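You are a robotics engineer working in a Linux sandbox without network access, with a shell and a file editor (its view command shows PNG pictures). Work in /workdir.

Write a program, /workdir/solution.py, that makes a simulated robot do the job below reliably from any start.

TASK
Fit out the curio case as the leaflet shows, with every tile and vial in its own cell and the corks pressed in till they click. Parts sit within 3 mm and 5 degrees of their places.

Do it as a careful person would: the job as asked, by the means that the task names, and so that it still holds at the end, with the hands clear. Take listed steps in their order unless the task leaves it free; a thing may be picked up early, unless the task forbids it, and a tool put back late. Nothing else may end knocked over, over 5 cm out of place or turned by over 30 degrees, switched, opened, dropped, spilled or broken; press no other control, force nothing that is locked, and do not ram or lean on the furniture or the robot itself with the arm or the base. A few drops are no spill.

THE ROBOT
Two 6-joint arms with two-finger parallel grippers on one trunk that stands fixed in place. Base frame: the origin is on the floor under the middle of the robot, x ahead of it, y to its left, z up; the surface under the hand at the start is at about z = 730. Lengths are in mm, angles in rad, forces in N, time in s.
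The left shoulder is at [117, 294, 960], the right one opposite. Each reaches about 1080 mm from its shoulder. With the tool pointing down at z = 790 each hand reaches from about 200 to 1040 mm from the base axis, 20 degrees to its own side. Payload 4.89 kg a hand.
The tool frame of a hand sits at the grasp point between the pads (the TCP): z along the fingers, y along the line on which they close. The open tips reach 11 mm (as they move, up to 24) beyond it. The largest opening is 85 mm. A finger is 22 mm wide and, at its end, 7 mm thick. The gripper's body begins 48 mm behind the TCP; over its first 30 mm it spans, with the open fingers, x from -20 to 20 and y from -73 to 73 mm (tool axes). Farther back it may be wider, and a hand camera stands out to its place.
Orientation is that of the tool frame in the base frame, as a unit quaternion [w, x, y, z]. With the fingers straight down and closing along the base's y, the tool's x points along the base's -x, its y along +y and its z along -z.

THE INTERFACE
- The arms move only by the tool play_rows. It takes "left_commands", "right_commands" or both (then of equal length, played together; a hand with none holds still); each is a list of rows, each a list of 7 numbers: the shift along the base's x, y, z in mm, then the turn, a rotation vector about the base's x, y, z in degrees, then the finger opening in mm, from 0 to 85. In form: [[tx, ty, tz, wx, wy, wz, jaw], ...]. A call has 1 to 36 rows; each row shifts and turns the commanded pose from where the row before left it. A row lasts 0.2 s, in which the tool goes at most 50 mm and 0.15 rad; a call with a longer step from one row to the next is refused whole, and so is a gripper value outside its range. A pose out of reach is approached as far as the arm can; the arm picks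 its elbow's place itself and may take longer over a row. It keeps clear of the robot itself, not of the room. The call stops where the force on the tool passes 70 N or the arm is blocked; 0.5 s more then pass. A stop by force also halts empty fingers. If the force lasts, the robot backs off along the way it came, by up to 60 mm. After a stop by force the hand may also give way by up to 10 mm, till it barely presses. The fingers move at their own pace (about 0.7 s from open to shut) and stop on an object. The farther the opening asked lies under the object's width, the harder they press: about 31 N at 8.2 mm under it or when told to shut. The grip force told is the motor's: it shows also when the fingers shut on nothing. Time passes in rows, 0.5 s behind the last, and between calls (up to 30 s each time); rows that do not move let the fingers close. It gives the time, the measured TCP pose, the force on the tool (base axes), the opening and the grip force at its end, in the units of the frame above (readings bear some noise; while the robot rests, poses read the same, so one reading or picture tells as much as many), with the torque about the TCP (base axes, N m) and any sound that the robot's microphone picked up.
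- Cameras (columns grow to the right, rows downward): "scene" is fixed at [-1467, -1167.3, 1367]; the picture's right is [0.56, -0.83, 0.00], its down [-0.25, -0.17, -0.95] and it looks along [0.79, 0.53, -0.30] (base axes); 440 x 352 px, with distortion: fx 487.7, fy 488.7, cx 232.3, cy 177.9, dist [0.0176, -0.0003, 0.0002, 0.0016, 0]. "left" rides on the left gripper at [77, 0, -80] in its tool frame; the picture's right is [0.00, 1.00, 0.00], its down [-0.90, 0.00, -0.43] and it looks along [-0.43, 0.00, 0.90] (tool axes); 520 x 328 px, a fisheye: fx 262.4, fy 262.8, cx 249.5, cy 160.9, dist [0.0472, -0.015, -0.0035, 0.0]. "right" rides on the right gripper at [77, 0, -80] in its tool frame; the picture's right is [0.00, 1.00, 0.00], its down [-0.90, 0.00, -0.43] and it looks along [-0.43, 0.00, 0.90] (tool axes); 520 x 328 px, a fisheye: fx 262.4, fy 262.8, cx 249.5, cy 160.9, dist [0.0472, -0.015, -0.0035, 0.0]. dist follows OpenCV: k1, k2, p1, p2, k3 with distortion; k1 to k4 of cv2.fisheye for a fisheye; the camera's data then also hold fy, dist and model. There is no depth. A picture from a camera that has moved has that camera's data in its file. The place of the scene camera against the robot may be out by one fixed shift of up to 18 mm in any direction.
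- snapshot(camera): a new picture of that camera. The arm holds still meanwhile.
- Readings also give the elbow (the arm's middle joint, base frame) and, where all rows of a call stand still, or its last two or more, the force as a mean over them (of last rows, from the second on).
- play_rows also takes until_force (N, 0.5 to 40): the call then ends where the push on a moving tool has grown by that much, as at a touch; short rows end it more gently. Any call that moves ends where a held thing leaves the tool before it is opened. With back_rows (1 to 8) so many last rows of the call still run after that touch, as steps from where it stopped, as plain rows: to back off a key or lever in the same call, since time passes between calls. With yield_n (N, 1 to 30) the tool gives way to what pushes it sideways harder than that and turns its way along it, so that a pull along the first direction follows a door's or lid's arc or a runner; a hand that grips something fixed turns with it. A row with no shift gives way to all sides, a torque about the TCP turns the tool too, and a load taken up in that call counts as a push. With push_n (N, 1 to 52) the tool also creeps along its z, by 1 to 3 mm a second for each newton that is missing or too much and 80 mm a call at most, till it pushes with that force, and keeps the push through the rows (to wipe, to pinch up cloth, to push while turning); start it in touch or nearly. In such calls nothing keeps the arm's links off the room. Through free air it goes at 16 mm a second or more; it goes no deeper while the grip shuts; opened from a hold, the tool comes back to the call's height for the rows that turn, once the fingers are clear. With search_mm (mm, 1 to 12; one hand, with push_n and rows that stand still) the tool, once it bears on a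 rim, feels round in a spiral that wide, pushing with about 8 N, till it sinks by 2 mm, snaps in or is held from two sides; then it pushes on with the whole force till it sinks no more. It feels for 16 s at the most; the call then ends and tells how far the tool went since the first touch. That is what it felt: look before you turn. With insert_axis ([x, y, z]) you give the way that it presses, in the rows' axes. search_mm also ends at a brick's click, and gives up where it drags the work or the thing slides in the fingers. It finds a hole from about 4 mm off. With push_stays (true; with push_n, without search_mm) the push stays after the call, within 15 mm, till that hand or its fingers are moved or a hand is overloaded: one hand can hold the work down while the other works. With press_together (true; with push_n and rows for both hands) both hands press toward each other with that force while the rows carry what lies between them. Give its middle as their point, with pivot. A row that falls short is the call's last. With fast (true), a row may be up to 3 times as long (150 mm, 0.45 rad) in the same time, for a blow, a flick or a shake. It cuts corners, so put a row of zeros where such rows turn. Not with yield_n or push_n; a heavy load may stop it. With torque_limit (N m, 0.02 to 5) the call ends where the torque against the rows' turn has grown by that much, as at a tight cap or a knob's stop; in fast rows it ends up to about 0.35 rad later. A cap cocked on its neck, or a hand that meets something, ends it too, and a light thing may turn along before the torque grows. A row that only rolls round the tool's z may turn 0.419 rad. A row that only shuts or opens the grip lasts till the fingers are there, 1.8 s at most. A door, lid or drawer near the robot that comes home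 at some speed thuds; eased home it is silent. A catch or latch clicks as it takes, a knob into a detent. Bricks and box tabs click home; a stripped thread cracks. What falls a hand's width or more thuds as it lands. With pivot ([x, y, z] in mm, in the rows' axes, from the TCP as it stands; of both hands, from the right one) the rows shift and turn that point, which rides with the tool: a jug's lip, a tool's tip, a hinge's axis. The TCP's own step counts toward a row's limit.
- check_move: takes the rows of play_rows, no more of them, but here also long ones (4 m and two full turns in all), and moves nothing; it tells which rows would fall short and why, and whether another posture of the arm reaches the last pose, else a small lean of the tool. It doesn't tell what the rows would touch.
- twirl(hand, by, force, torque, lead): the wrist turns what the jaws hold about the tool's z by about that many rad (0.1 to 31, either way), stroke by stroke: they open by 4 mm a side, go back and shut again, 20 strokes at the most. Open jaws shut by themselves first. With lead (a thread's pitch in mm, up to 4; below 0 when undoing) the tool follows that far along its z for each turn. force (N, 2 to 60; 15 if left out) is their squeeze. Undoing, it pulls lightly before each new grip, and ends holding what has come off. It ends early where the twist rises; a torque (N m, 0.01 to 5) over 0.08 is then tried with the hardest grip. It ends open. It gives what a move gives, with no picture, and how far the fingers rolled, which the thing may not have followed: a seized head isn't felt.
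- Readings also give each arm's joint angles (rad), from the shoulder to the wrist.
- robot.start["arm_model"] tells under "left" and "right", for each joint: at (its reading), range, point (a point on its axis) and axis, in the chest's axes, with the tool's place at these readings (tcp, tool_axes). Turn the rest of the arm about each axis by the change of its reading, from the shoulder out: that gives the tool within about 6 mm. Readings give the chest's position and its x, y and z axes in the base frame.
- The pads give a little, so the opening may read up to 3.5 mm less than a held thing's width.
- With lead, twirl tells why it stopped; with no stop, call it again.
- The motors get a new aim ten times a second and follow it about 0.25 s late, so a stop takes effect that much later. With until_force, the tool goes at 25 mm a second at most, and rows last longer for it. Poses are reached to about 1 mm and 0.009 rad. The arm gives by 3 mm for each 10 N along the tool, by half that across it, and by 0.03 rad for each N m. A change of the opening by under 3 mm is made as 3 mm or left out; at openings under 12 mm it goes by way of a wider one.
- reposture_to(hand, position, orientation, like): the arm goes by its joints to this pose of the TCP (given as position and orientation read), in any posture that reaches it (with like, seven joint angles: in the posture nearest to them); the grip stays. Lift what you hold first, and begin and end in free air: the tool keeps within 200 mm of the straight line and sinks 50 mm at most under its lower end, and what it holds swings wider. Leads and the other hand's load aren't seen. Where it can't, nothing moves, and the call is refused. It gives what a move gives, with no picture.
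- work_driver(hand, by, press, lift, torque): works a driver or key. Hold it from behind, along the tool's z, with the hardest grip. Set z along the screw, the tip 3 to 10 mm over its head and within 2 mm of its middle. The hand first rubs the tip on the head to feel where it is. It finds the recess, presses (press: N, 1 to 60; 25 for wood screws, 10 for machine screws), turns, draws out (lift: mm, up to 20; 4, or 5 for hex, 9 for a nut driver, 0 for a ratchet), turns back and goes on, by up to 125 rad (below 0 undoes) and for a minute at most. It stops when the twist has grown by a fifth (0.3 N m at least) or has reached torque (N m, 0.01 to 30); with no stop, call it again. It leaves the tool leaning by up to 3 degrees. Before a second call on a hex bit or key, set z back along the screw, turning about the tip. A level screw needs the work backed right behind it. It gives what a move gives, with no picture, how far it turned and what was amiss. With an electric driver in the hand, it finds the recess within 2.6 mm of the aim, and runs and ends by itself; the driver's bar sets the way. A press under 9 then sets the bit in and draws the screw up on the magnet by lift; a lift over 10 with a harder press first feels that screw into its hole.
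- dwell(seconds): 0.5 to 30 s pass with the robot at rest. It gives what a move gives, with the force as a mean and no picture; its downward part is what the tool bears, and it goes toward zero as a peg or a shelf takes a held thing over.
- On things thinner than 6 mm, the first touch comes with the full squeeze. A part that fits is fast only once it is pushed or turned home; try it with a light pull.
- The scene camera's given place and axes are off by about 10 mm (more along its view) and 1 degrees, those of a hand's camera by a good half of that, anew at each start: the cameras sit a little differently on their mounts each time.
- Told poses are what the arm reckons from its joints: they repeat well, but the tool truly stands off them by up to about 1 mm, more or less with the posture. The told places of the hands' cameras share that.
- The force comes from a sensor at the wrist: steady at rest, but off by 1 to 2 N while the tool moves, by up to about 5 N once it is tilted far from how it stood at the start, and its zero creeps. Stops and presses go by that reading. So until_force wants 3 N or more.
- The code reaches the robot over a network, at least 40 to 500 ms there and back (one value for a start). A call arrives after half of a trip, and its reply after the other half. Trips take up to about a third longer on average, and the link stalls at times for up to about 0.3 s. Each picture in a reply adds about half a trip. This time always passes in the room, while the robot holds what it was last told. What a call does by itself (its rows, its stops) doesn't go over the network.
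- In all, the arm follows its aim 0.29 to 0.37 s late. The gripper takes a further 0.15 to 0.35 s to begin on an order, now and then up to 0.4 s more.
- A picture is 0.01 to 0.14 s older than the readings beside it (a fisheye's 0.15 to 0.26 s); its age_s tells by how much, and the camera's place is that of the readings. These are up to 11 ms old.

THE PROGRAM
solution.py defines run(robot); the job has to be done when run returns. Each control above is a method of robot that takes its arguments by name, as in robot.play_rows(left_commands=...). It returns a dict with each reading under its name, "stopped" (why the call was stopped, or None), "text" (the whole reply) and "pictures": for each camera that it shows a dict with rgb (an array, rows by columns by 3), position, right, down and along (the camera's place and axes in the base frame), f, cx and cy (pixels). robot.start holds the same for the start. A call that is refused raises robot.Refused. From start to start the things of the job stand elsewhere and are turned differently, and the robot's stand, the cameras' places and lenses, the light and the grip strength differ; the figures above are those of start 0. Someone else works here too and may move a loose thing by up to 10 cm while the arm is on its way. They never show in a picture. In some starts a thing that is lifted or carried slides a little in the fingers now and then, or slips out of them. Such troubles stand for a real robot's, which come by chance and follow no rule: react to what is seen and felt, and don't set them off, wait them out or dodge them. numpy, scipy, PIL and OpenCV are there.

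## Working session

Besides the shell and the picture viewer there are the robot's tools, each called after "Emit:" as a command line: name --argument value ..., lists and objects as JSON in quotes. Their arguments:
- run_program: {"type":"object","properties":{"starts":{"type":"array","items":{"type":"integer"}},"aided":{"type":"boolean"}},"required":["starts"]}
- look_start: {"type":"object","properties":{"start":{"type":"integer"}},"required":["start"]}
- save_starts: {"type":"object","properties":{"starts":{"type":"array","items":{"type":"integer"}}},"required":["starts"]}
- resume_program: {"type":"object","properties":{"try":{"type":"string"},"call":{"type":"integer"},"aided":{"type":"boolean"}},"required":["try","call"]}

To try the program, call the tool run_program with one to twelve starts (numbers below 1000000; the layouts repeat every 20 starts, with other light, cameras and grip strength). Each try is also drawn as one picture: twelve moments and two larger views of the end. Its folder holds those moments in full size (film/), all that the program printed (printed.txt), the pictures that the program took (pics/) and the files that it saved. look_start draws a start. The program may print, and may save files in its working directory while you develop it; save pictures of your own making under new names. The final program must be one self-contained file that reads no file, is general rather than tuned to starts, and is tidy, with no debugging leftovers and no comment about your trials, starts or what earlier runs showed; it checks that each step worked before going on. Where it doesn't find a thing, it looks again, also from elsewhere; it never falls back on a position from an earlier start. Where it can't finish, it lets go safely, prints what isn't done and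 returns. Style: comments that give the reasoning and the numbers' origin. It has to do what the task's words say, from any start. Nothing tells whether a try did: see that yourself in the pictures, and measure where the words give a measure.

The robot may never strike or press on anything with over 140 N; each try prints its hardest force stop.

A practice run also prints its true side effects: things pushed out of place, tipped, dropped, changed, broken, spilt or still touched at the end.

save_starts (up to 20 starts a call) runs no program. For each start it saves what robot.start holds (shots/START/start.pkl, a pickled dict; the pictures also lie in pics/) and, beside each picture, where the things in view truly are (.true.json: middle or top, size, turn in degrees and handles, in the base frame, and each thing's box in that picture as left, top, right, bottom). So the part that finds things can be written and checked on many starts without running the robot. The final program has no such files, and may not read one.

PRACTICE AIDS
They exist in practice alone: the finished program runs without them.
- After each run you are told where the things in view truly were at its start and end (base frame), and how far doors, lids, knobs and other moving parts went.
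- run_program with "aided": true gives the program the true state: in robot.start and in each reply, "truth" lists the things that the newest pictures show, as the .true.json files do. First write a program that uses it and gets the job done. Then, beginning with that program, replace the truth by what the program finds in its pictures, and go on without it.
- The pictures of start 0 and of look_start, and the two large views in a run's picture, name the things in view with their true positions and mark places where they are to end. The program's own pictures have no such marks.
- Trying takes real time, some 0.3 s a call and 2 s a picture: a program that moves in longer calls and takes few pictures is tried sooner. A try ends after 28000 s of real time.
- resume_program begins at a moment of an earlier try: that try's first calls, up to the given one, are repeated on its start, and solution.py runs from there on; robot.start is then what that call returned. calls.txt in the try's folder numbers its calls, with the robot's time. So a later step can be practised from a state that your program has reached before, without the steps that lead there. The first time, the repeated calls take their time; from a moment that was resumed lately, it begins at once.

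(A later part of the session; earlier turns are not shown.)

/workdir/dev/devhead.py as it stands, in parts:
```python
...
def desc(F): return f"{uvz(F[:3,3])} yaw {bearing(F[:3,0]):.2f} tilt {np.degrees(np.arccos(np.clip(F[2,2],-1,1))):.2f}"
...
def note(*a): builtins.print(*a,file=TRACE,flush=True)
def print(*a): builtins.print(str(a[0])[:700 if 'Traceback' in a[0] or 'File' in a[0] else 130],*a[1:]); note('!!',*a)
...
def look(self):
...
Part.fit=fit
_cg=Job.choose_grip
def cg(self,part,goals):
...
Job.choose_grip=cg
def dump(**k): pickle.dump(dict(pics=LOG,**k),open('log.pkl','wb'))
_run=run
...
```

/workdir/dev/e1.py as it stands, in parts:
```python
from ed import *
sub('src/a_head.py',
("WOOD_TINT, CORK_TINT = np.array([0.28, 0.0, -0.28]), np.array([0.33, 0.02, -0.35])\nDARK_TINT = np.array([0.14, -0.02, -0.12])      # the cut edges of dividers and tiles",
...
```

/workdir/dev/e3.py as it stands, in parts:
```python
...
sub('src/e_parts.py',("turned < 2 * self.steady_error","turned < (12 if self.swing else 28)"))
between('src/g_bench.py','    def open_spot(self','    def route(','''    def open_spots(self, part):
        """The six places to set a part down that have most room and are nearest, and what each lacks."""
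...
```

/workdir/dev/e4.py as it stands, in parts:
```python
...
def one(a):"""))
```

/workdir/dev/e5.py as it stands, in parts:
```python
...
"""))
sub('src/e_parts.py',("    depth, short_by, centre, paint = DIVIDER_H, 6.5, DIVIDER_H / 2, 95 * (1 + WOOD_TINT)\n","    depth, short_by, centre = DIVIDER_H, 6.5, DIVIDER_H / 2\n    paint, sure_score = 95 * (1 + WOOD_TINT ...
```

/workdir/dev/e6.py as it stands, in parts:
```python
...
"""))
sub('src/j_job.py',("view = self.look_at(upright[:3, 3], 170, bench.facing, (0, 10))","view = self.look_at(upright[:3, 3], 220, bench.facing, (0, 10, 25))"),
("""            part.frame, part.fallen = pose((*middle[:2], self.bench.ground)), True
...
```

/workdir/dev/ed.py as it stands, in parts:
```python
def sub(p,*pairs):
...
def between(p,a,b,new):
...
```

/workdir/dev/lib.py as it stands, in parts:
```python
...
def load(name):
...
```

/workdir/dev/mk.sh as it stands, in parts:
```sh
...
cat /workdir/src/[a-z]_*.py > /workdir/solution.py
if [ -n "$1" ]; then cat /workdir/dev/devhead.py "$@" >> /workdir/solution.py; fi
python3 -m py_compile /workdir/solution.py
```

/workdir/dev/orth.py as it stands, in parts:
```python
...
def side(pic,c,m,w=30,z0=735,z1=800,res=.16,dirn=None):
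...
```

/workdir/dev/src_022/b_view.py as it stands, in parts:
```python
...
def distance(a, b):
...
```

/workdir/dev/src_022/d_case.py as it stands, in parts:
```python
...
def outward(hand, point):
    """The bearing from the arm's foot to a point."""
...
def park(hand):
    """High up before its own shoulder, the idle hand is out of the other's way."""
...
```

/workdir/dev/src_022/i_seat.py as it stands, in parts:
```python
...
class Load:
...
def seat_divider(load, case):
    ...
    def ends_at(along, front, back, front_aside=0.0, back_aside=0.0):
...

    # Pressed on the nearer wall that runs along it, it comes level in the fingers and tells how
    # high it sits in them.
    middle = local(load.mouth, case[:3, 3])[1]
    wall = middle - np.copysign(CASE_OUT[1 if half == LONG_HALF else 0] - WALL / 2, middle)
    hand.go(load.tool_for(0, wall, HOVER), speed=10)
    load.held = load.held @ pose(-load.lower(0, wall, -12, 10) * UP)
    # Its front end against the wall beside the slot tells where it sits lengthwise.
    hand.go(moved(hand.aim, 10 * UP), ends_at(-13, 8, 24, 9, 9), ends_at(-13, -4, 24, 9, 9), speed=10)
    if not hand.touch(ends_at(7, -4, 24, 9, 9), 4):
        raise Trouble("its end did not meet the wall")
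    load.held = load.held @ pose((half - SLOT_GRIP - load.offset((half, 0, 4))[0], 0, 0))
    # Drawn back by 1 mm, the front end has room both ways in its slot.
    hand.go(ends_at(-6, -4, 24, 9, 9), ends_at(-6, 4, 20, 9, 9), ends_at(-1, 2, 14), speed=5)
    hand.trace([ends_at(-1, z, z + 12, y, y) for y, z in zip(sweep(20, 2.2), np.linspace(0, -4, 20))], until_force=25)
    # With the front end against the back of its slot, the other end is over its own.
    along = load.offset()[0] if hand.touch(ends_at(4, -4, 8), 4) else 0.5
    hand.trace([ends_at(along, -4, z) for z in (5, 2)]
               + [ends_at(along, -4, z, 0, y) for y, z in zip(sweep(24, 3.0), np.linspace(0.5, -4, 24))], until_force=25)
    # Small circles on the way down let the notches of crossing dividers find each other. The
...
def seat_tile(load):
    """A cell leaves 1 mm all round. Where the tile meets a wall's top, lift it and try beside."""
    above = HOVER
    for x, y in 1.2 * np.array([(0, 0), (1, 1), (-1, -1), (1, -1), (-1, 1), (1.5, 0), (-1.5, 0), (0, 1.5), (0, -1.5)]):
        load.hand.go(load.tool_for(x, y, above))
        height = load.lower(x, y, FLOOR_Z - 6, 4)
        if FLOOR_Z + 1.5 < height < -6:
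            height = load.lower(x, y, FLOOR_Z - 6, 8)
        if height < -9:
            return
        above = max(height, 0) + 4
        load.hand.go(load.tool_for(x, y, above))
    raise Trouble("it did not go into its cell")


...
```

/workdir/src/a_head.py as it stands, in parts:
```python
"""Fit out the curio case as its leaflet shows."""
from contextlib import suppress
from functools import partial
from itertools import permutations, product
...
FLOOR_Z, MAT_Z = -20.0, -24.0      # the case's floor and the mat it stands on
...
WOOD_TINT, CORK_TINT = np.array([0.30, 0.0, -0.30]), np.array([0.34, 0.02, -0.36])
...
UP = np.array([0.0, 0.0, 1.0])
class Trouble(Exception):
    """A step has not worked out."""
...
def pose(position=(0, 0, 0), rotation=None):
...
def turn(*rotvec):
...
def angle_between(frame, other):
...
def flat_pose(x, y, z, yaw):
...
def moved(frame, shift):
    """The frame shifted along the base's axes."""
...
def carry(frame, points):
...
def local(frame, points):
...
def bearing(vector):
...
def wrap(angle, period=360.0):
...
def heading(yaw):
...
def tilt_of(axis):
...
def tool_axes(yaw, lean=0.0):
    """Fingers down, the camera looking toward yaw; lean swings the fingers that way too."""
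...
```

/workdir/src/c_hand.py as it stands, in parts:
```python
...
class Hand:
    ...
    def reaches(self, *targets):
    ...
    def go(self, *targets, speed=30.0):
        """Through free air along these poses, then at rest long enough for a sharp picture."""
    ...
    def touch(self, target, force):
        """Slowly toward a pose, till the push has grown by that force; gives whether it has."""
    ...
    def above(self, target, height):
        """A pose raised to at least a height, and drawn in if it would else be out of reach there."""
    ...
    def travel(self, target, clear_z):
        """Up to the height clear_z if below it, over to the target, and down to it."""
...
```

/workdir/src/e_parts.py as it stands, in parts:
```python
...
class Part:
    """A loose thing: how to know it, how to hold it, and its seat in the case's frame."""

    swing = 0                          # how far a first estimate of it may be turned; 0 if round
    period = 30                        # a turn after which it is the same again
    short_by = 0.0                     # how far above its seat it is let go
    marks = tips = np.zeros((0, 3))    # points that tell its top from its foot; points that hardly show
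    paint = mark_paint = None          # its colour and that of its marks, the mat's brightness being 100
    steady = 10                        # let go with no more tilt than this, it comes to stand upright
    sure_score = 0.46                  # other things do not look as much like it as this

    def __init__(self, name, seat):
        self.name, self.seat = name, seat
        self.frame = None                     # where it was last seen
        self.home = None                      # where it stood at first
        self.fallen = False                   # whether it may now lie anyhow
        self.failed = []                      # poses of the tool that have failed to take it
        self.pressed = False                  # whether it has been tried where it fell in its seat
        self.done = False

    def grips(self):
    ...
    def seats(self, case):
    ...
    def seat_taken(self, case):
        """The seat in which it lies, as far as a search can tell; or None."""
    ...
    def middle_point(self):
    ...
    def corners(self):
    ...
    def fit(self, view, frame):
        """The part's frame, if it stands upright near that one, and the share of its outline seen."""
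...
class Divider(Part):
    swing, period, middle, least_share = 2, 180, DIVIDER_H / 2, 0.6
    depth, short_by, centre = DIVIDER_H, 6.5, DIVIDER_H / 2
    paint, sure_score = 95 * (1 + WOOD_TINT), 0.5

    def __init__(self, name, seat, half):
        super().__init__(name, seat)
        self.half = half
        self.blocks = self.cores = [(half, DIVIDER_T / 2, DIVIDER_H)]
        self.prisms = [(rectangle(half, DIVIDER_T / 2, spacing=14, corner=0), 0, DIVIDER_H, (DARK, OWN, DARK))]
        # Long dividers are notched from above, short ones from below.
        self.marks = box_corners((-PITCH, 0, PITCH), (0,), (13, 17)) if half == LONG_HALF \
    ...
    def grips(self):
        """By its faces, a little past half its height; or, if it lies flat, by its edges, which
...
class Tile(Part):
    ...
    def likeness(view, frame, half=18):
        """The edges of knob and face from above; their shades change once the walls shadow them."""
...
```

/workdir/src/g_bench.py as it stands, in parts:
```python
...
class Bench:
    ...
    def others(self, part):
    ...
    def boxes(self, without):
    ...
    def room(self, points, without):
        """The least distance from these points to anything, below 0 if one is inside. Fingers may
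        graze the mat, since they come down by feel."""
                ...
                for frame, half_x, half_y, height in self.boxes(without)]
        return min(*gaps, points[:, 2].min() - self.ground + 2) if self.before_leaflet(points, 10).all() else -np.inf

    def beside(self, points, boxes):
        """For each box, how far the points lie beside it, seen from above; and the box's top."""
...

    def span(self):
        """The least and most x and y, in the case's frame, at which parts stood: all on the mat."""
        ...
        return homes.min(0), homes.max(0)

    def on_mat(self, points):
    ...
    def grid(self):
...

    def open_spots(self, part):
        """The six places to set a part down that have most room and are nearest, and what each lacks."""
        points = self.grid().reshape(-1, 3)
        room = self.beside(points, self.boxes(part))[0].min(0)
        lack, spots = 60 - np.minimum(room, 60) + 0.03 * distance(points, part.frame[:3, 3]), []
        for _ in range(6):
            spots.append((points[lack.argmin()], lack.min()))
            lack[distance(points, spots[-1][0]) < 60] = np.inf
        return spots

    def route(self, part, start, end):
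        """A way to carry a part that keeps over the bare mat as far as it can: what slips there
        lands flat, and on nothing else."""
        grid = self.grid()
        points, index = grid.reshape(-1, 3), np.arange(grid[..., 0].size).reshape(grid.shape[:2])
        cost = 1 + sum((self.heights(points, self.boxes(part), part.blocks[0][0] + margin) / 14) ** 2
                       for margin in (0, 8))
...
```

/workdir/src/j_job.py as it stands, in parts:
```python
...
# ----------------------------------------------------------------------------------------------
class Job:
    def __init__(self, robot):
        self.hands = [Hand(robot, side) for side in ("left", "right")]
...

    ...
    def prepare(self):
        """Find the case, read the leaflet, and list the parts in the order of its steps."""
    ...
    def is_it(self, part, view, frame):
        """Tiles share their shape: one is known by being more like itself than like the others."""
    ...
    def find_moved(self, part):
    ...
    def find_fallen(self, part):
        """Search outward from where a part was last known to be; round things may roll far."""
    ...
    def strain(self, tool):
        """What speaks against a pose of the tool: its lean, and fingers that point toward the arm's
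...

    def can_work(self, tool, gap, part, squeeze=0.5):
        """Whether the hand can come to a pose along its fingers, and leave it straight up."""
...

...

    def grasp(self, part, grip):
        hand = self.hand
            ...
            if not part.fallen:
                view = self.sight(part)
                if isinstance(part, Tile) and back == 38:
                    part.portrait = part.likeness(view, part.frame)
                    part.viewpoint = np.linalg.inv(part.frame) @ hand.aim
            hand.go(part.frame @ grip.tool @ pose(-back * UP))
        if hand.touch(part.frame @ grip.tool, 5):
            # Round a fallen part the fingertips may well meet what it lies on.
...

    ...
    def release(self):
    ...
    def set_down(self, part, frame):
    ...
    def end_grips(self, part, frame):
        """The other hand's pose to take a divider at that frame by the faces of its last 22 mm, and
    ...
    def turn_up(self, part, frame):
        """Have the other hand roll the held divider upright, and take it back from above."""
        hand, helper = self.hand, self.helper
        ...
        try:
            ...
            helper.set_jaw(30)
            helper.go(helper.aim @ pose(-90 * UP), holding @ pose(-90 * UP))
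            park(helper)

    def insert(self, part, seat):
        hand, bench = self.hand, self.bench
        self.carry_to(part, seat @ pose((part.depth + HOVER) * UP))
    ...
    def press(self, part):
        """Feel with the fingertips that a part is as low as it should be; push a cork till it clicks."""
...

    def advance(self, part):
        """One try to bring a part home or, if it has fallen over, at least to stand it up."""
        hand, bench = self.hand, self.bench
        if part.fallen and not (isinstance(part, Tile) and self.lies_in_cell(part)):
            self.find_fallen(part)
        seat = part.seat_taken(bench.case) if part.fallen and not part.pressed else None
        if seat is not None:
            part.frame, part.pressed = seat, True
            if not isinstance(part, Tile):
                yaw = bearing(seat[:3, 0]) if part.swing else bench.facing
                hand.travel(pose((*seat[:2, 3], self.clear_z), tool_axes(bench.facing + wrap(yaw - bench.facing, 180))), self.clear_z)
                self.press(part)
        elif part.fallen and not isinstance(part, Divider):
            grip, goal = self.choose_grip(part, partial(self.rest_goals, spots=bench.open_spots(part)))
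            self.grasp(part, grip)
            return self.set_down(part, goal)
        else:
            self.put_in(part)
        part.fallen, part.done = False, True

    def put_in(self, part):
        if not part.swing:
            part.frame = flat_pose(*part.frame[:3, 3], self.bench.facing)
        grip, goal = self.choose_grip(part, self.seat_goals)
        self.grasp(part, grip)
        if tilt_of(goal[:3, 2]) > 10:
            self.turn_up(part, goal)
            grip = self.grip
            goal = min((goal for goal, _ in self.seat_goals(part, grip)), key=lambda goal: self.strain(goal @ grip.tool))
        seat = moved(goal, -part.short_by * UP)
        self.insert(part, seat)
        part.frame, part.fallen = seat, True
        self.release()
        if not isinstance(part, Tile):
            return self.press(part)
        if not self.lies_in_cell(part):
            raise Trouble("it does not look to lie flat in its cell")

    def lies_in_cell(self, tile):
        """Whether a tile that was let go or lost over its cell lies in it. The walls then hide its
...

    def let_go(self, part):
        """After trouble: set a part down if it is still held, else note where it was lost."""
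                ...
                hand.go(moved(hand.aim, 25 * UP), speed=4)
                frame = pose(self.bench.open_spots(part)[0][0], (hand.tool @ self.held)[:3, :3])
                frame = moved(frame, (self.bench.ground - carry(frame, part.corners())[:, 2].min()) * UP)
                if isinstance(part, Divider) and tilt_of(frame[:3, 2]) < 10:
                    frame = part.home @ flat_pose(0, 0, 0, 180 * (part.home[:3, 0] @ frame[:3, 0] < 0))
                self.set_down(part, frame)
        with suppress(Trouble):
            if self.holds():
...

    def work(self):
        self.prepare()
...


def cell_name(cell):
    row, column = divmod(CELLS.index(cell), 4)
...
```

```bash
cd /workdir/dev; python3 - <<'E'
from ed import *
# ---- bench
between('src/g_bench.py',"    def open_spots","    def route",'''    def open_spots(self, part):
        """The eight frames to set a part down in that have most room and are nearest, and what
        each lacks. A divider needs room along its whole length, one way or the other."""
        points = self.grid().reshape(-1, 3)
        yaws = bearing(self.case[:3, 0]) + np.array([0, 90])
        length = np.linspace(-1, 1, 21) * part.half if isinstance(part, Divider) else np.zeros(1)
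        along = [points + length[:, None, None] * heading(yaw) for yaw in yaws]
        room = np.array([(self.beside(line_, self.boxes(part))[0].min(0) * self.on_mat(line_)).min(0) for line_ in along])
        lack, spots = 60 - np.minimum(room.max(0), 60) + 0.03 * distance(points, part.frame[:3, 3]), []
        for _ in range(8):
            best = lack.argmin()
            spots.append((flat_pose(*points[best], yaws[room[:, best].argmax()]), lack[best]))
            lack[distance(points, points[best]) < 60] = np.inf
        return spots

''')
sub('src/g_bench.py',("points[:, 2].min() - self.ground + 2)","points[:, 2].min() - self.ground + 4)"))
# ---- parts
sub('src/e_parts.py',
("        self.failed = [] ","        self.confirmed = False                # whether a survey has just found it where it was\n        self.failed = [] "),
("    sure_score = 0.46 ","    doubt = 0.7                        # of least_share, what will do where it is expected\n    sure_score = 0.46 "),
("    paint, sure_score = 95 * (1 + WOOD_TINT), 0.5","    paint, sure_score, doubt = 95 * (1 + WOOD_TINT), 0.5, 1.0"))
# ---- seat
sub('src/i_seat.py',
("""    hand.go(moved(hand.aim, 10 * UP), ends_at(-13, 8, 24, 9, 9), ends_at(-13, -4, 24, 9, 9), speed=10)
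    if not hand.touch(ends_at(7, -4, 24, 9, 9), 4):
        raise Trouble("its end did not meet the wall")
""","""    hand.go(moved(hand.aim, 10 * UP), ends_at(-13, 8, 24, 9, 9), speed=10)
    if hand.touch(ends_at(-13, -4, 24, 9, 9), 4):
        load.held = load.held @ pose((12, 0, 0))
        raise Trouble("its end came down on the wall")
    if not hand.touch(ends_at(35, -4, 24, 9, 9), 4):
        raise Trouble("its end did not meet the wall")
"""),
('''    """A cell leaves 1 mm all round. Where the tile meets a wall's top, lift it and try beside."""''',
'''    """A cell leaves 1 mm all round. Where the tile meets a wall's top, lift it and try beside.
    Only the full depth counts: with an edge on a wall, a tile tips in the fingers and gets halfway."""'''),
("""        if height < -9:
            return
""","""        if height < FLOOR_Z + 3.5:
            return
        if height < -8:
            break
"""))
# ---- job
between('src/j_job.py',"    def can_work","    def grasp",'''    def can_work(self, tool, gap, part, margin):
        """Whether the hand can come to a pose along its fingers, and leave it straight up."""
        way, hull = [tool @ pose(-back * UP) for back in (0, 25, 50, 75)], self.hand.hull(gap)
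        return (all(self.bench.room(carry(step, hull), part) > margin for step in way)
                and self.hand.reaches(tool, way[-1], moved(tool, 75 * UP)))

    def open_spots(self, part):
        """Those from which the hand could take a part again from straight above."""
        return [(spot, lack) for spot, lack in self.bench.open_spots(part)
                if self.hand.reaches(pose(spot[:3, 3] + 130 * UP, tool_axes(self.bench.facing)))]

    def seat_moves(self, part, grip, spots):
        """Into the seat, which takes the best grip on a standing part. A tile keeps its turn."""
        if isinstance(part, Divider):
            if grip.tool[2, 2] > -0.9:
                return self.turning_moves(part, grip, spots)
        elif part.fallen or grip.cost:
            return []
        first, weight = (part.home, 6) if isinstance(part, Tile) else (part.frame, 3)
        return [Move(grip, moved(seat, part.short_by * UP), self.put_in,
                     weight * abs(wrap(bearing(seat[:3, 0]) - bearing(first[:3, 0]))))
                for seat in part.seats(self.bench.case)]

    def turning_moves(self, part, grip, spots):
        """A divider that cannot be held upright goes to where the other hand can reach its end:
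        so high that the level wrist clears the table."""
        moves = []
        for spot, lack in spots:
            # This hand's camera is on the far side. Its sideways lean saves the other a full half turn.
            spot, yaw = spot[:3, 3], outward(self.helper, spot[:3, 3])
            goal = pose(spot + 195 * UP, tool_axes(yaw + 180) @ turn(25, 0, 0)) @ np.linalg.inv(grip.tool)
            if (carry(goal, part.centre * UP) - spot) @ heading(yaw) < 1 \\
                    and self.helper.reaches(self.end_grips(part, goal)[1]):
                moves.append(Move(grip, goal, self.turn_up, 3000 + 10 * lack))
        return moves

    def rest_moves(self, part, grip, spots):
        """Upright onto the open mat; failing that, on its side there with its top toward the arm,
        from where another grip can stand it up."""
        if isinstance(part, Divider):
            return [Move(grip, spot @ flat_pose(0, 0, 0, spin), self.set_down, 10000 + 15 * lack)
                    for spot, lack in spots for spin in (0, 180) if not part.fallen]
        moves, facing_ = [], self.bench.facing
        for lean in (0, 20, 30, 45, 60, -20, -45):
            frame = pose((0, 0, 0), tool_axes(0, lean) @ grip.tool[:3, :3].T)
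            tilt = tilt_of(frame[:3, 2])
            if tilt > part.steady and (abs(tilt - 90) > 16 or not part.fallen):
                continue
            # The fingers may reach lower than the part, which then drops the rest of the way.
            low = carry(frame, part.corners())[:, 2].min()
            drop = max(0.0, low - carry(frame @ grip.tool, self.hand.hull(grip.widths[1] + 4))[:, 2].min())
            frame[:3, 3] = (drop - low) * UP - frame[:3, 2] * (part.centre, part.centre, 0)
            for yaw in facing_ + np.arange(-90, 91, 30) if drop < 12 else ():
                turned = flat_pose(0, 0, 0, yaw) @ frame
                cost = 20 * tilt if tilt <= part.steady else 6000 + 1000 * turned[:3, 2] @ heading(facing_)
                # Unless it is stood up, it would be no better off where it is already.
                moves += [Move(grip, moved(turned, spot[:3, 3]), self.set_down, 10000 + cost + 60 * drop + 15 * lack)
                          for spot, lack in spots
                          if part.fallen and tilt <= part.steady or distance(spot[:3, 3], part.middle_point()) > 40]
        return moves

    def list_moves(self, part, kinds):
        """All moves of these kinds, the easiest first, but for grips that have failed."""
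        moves, spots = [], self.open_spots(part)
        for grip in part.grips():
            tool = part.frame @ grip.tool
            cost = self.strain(tool) + 20 * grip.cost
            if np.isfinite(cost) and all(distance(tool[:3, 3], failed[:3, 3]) > 8 or angle_between(tool, failed) > 20
                                         for failed in part.failed):
                moves += [move._replace(cost=move.cost + cost + self.strain(move.goal @ grip.tool))
                          for kind in kinds for move in kind(part, grip, spots)]
        return sorted((move for move in moves if np.isfinite(move.cost)), key=lambda move: move.cost)

    def first_workable(self, part, moves, play, margin):
        """The first move that keeps a margin from all else, with so much play between the jaws."""
        can_take = {}
        for move in moves:
            grip = move.grip
            if grip not in can_take:
                grip.opening = grip.widths[1] + play
                can_take[grip] = self.can_work(part.frame @ grip.tool, grip.opening, part, margin)
            if can_take[grip] and self.can_work(move.goal @ grip.tool, grip.widths[1] + 4, part, -0.5):
                return move
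        return None

    def choose_move(self, part, aside=False):
        """How to take a part and where to bring it; if it is to go aside, onto the open mat."""
        moves = self.list_moves(part, [self.rest_moves] if aside else [self.seat_moves, self.rest_moves])
        # The margin of 2 mm is what the camera and the arm may be out together.
        move = self.first_workable(part, moves, 12, 2) or self.first_workable(part, moves, 4, 2)
        for other in [] if move or aside else self.bench.waiting_near(part):
            frame, other.frame = other.frame, None
            in_the_way = self.first_workable(part, moves, 4, 2)
            other.frame = frame
            if in_the_way and self.attempt(self.set_aside, other):
                raise Trouble("a part that was in the way has been set aside")
        # Boxes are larger than the things in them. So if no way is clear, a tight one is tried by feel.
        for margin in (-0.5, -4, -8, -14):
            move = move or self.first_workable(part, moves, 4, margin)
        if move is None:
            part.failed.clear()
            raise Trouble("there is no way to get at it")
        return move

    def sight(self, part, close):
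        """From where the hand is, make sure of a standing part and its place, or find it anew."""
        view, was = self.hand.look(), part.frame
        frame, share = part.fit(view, was)
        if share > part.doubt * part.least_share and self.is_it(part, view, frame):
            # From close by, a divider's ends are out of the picture.
            lengthwise = local(was, frame[:3, 3])[0] if close and isinstance(part, Divider) else 0
            part.frame = frame @ pose((-lengthwise, 0, 0))
        elif not part.confirmed:
            self.find_moved(part)
            part.confirmed = distance(was[:3, 3], part.frame[:3, 3]) < 3
            raise Trouble("it did not look to be where it had been seen")
        if isinstance(part, Tile) and not close:
            part.portrait = part.likeness(view, part.frame)
            part.viewpoint = np.linalg.inv(part.frame) @ self.hand.aim

''')
sub('src/j_job.py',
("""                view = self.sight(part)
                if isinstance(part, Tile) and back == 38:
                    part.portrait = part.likeness(view, part.frame)
                    part.viewpoint = np.linalg.inv(part.frame) @ hand.aim
            hand.go(part.frame @ grip.tool @ pose(-back * UP))
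""","""                self.sight(part, close=back == 30)
            hand.go(part.frame @ grip.tool @ pose(-back * UP))
        part.confirmed = False
"""),
("""            helper.go(helper.aim @ pose(-90 * UP), holding @ pose(-90 * UP))
            park(helper)
""","""            helper.go(helper.aim @ pose(-90 * UP), holding @ pose(-90 * UP))
            park(helper)
        self.put_in(part, min((move.goal for move in self.seat_moves(part, self.grip, [])),
                              key=lambda goal: self.strain(goal @ self.grip.tool)))
"""),
("""roll the held divider upright, and take it back from above.""","""roll the held divider upright, take it back from above, and put it in."""),
("class Job:\n","""# To take a part with a grip, and then call finish(part, goal), where the goal is a frame for it.
Move = namedtuple("Move", "grip goal finish cost")


class Job:
"""))
between('src/j_job.py',"    def advance","    def lies_in_cell",'''    def advance(self, part):
        """One try to bring a part home or, failing that, to where it is easier to take."""
        hand, bench = self.hand, self.bench
        if part.fallen and not (isinstance(part, Tile) and self.lies_in_cell(part)):
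            self.find_fallen(part)
        seat = part.seat_taken(bench.case) if part.fallen and not part.pressed else None
        if seat is None:
            return self.make(part, self.choose_move)
        # It has fallen into its seat.
        part.frame, part.pressed = seat, True
        if not isinstance(part, Tile):
            yaw = bench.facing + (wrap(bearing(seat[:3, 0]) - bench.facing, 180) if part.swing else 0)
            hand.travel(pose((*seat[:2, 3], self.clear_z), tool_axes(yaw)), self.clear_z)
            self.press(part)
        part.done = True

    def set_aside(self, part):
        self.make(part, partial(self.choose_move, aside=True))

    def make(self, part, choose):
        if not part.swing and not part.fallen:
            part.frame = flat_pose(*part.frame[:3, 3], self.bench.facing)
        move = choose(part)
        self.grasp(part, move.grip)
        move.finish(part, move.goal)

    def put_in(self, part, goal):
        seat = moved(goal, -part.short_by * UP)
        self.insert(part, seat)
        part.frame, part.fallen = seat, True
        self.release()
        if not isinstance(part, Tile):
            self.press(part)
        elif not self.lies_in_cell(part):
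            raise Trouble("it does not look to lie flat in its cell")
        part.done = True

''')
sub('src/j_job.py',
("""                frame = pose(self.bench.open_spots(part)[0][0], (hand.tool @ self.held)[:3, :3])
                frame = moved(frame, (self.bench.ground - carry(frame, part.corners())[:, 2].min()) * UP)
                if isinstance(part, Divider) and tilt_of(frame[:3, 2]) < 10:
                    frame = part.home @ flat_pose(0, 0, 0, 180 * (part.home[:3, 0] @ frame[:3, 0] < 0))
                self.set_down(part, frame)
""","""                spot, axes = self.open_spots(part)[0][0], (hand.tool @ self.held)[:3, :3]
                if isinstance(part, Divider):
                    axes = turn(0, 0, wrap(bearing(spot[:3, 0]) - bearing(axes[:, 0]), 180)) @ axes
                part.fallen = True
                self.set_down(part, pose(spot[:3, 3] - (part.corners() @ axes[2]).min() * UP, axes))
"""))
between('src/j_job.py',"    def work(self)","def cell_name",'''    def attempt(self, step, part):
        """Gives whether a step has worked; if not, the hand is left empty."""
        try:
            step(part)
            return True
        except Lost:
            raise
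        except Trouble as trouble:
            print(f"{part.name}: {trouble}")
            self.let_go(part)
            return False

    def work(self):
        self.prepare()
        for part in self.bench.parts:
            for _ in range(16):
                self.attempt(self.advance, part)
                if part.done:
                    break
            else:
                raise Trouble(f"{part.name} could not be put in")


''')
sub('src/g_bench.py',("    def span(self):",'''    def waiting_near(self, part):
        """The parts that still stand on the mat within the hand's width of one."""
        return [other for other in self.others(part) if not (other.done or other.fallen) and
                self.beside(carry(part.frame, part.corners()), [(other.frame, *other.blocks[0])])[0].min() < 60]

    def span(self):'''))
sub('src/a_head.py',("from contextlib import suppress\n","from collections import namedtuple\nfrom contextlib import suppress\n"))
between('dev/devhead.py',"_cg=Job.choose_grip","def dump",'''_cg=Job.choose_move
def cg(self,part,aside=False):
    import time; t=time.process_time(); m=_cg(self,part,aside); g,goal=m.grip,m.goal; a,b=part.frame@g.tool,goal@g.tool
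    note(f"   grip cost {g.cost} w{g.widths[1]:.0f}+{g.opening-g.widths[1]:.0f} lean {tilt_of(-a[:3,2]):.0f}>{tilt_of(-b[:3,2]):.0f} cam {bearing(-a[:3,0]):.0f}>{bearing(-b[:3,0]):.0f} {m.finish.__name__[:3]}{' ASIDE '+part.name if aside else ''} {desc(goal)} {time.process_time()-t:.1f}s")
    return m
Job.choose_move=cg
''')
E
./mk.sh x0.py; grep -n "fallen" ../src/*.py | cut -c1-150
```

```text
../src/e_parts.py:36:        self.fallen = False                   # whether it may now lie anyhow
../src/e_parts.py:73:        self.fallen = True
../src/g_bench.py:57:        return [other for other in self.others(part) if not (other.done or other.fallen) and
../src/h_lost.py:2:# A part that has fallen may lie anyhow. Its pose is the one in which its shape best covers its
../src/j_job.py:146:        part.fallen = True
../src/j_job.py:150:        """The likeliest pose of a fallen part near a spot, and its score, from five sides."""
../src/j_job.py:160:    def find_fallen(self, part):
../src/j_job.py:174:            raise Lost(f"{part.name} has fallen and is nowhere to be seen")
../src/j_job.py:182:                part.frame, part.fallen = frame, False
../src/j_job.py:208:        elif part.fallen or grip.cost:
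../src/j_job.py:233:                    for spot, lack in spots for spin in (0, 180) if not part.fallen]
../src/j_job.py:238:            if tilt > part.steady and (abs(tilt - 90) > 16 or not part.fallen):
../src/j_job.py:250:                          if part.fallen and tilt <= part.steady or distance(spot[:3, 3], part.middle_point()) > 40]
../src/j_job.py:317:            if not part.fallen:
../src/j_job.py:322:            # Round a fallen part the fingertips may well meet what it lies on.
../src/j_job.py:323:            near = part.fallen and distance(hand.at, (part.frame @ grip.tool)[:3, 3]) < 8
../src/j_job.py:451:        if part.fallen and not (isinstance(part, Tile) and self.lies_in_cell(part)):
../src/j_job.py:452:            self.find_fallen(part)
../src/j_job.py:453:        seat = part.seat_taken(bench.case) if part.fallen and not part.pressed else None
../src/j_job.py:456:        # It has fallen into its seat.
../src/j_job.py:468:        if not part.swing and not part.fallen:
../src/j_job.py:477:        part.frame, part.fallen = seat, True
../src/j_job.py:508:                part.fallen = True
../src/j_job.py:515:            part.frame, part.fallen = moved(frame, (self.bench.ground - frame[2, 3]) * UP), True
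```

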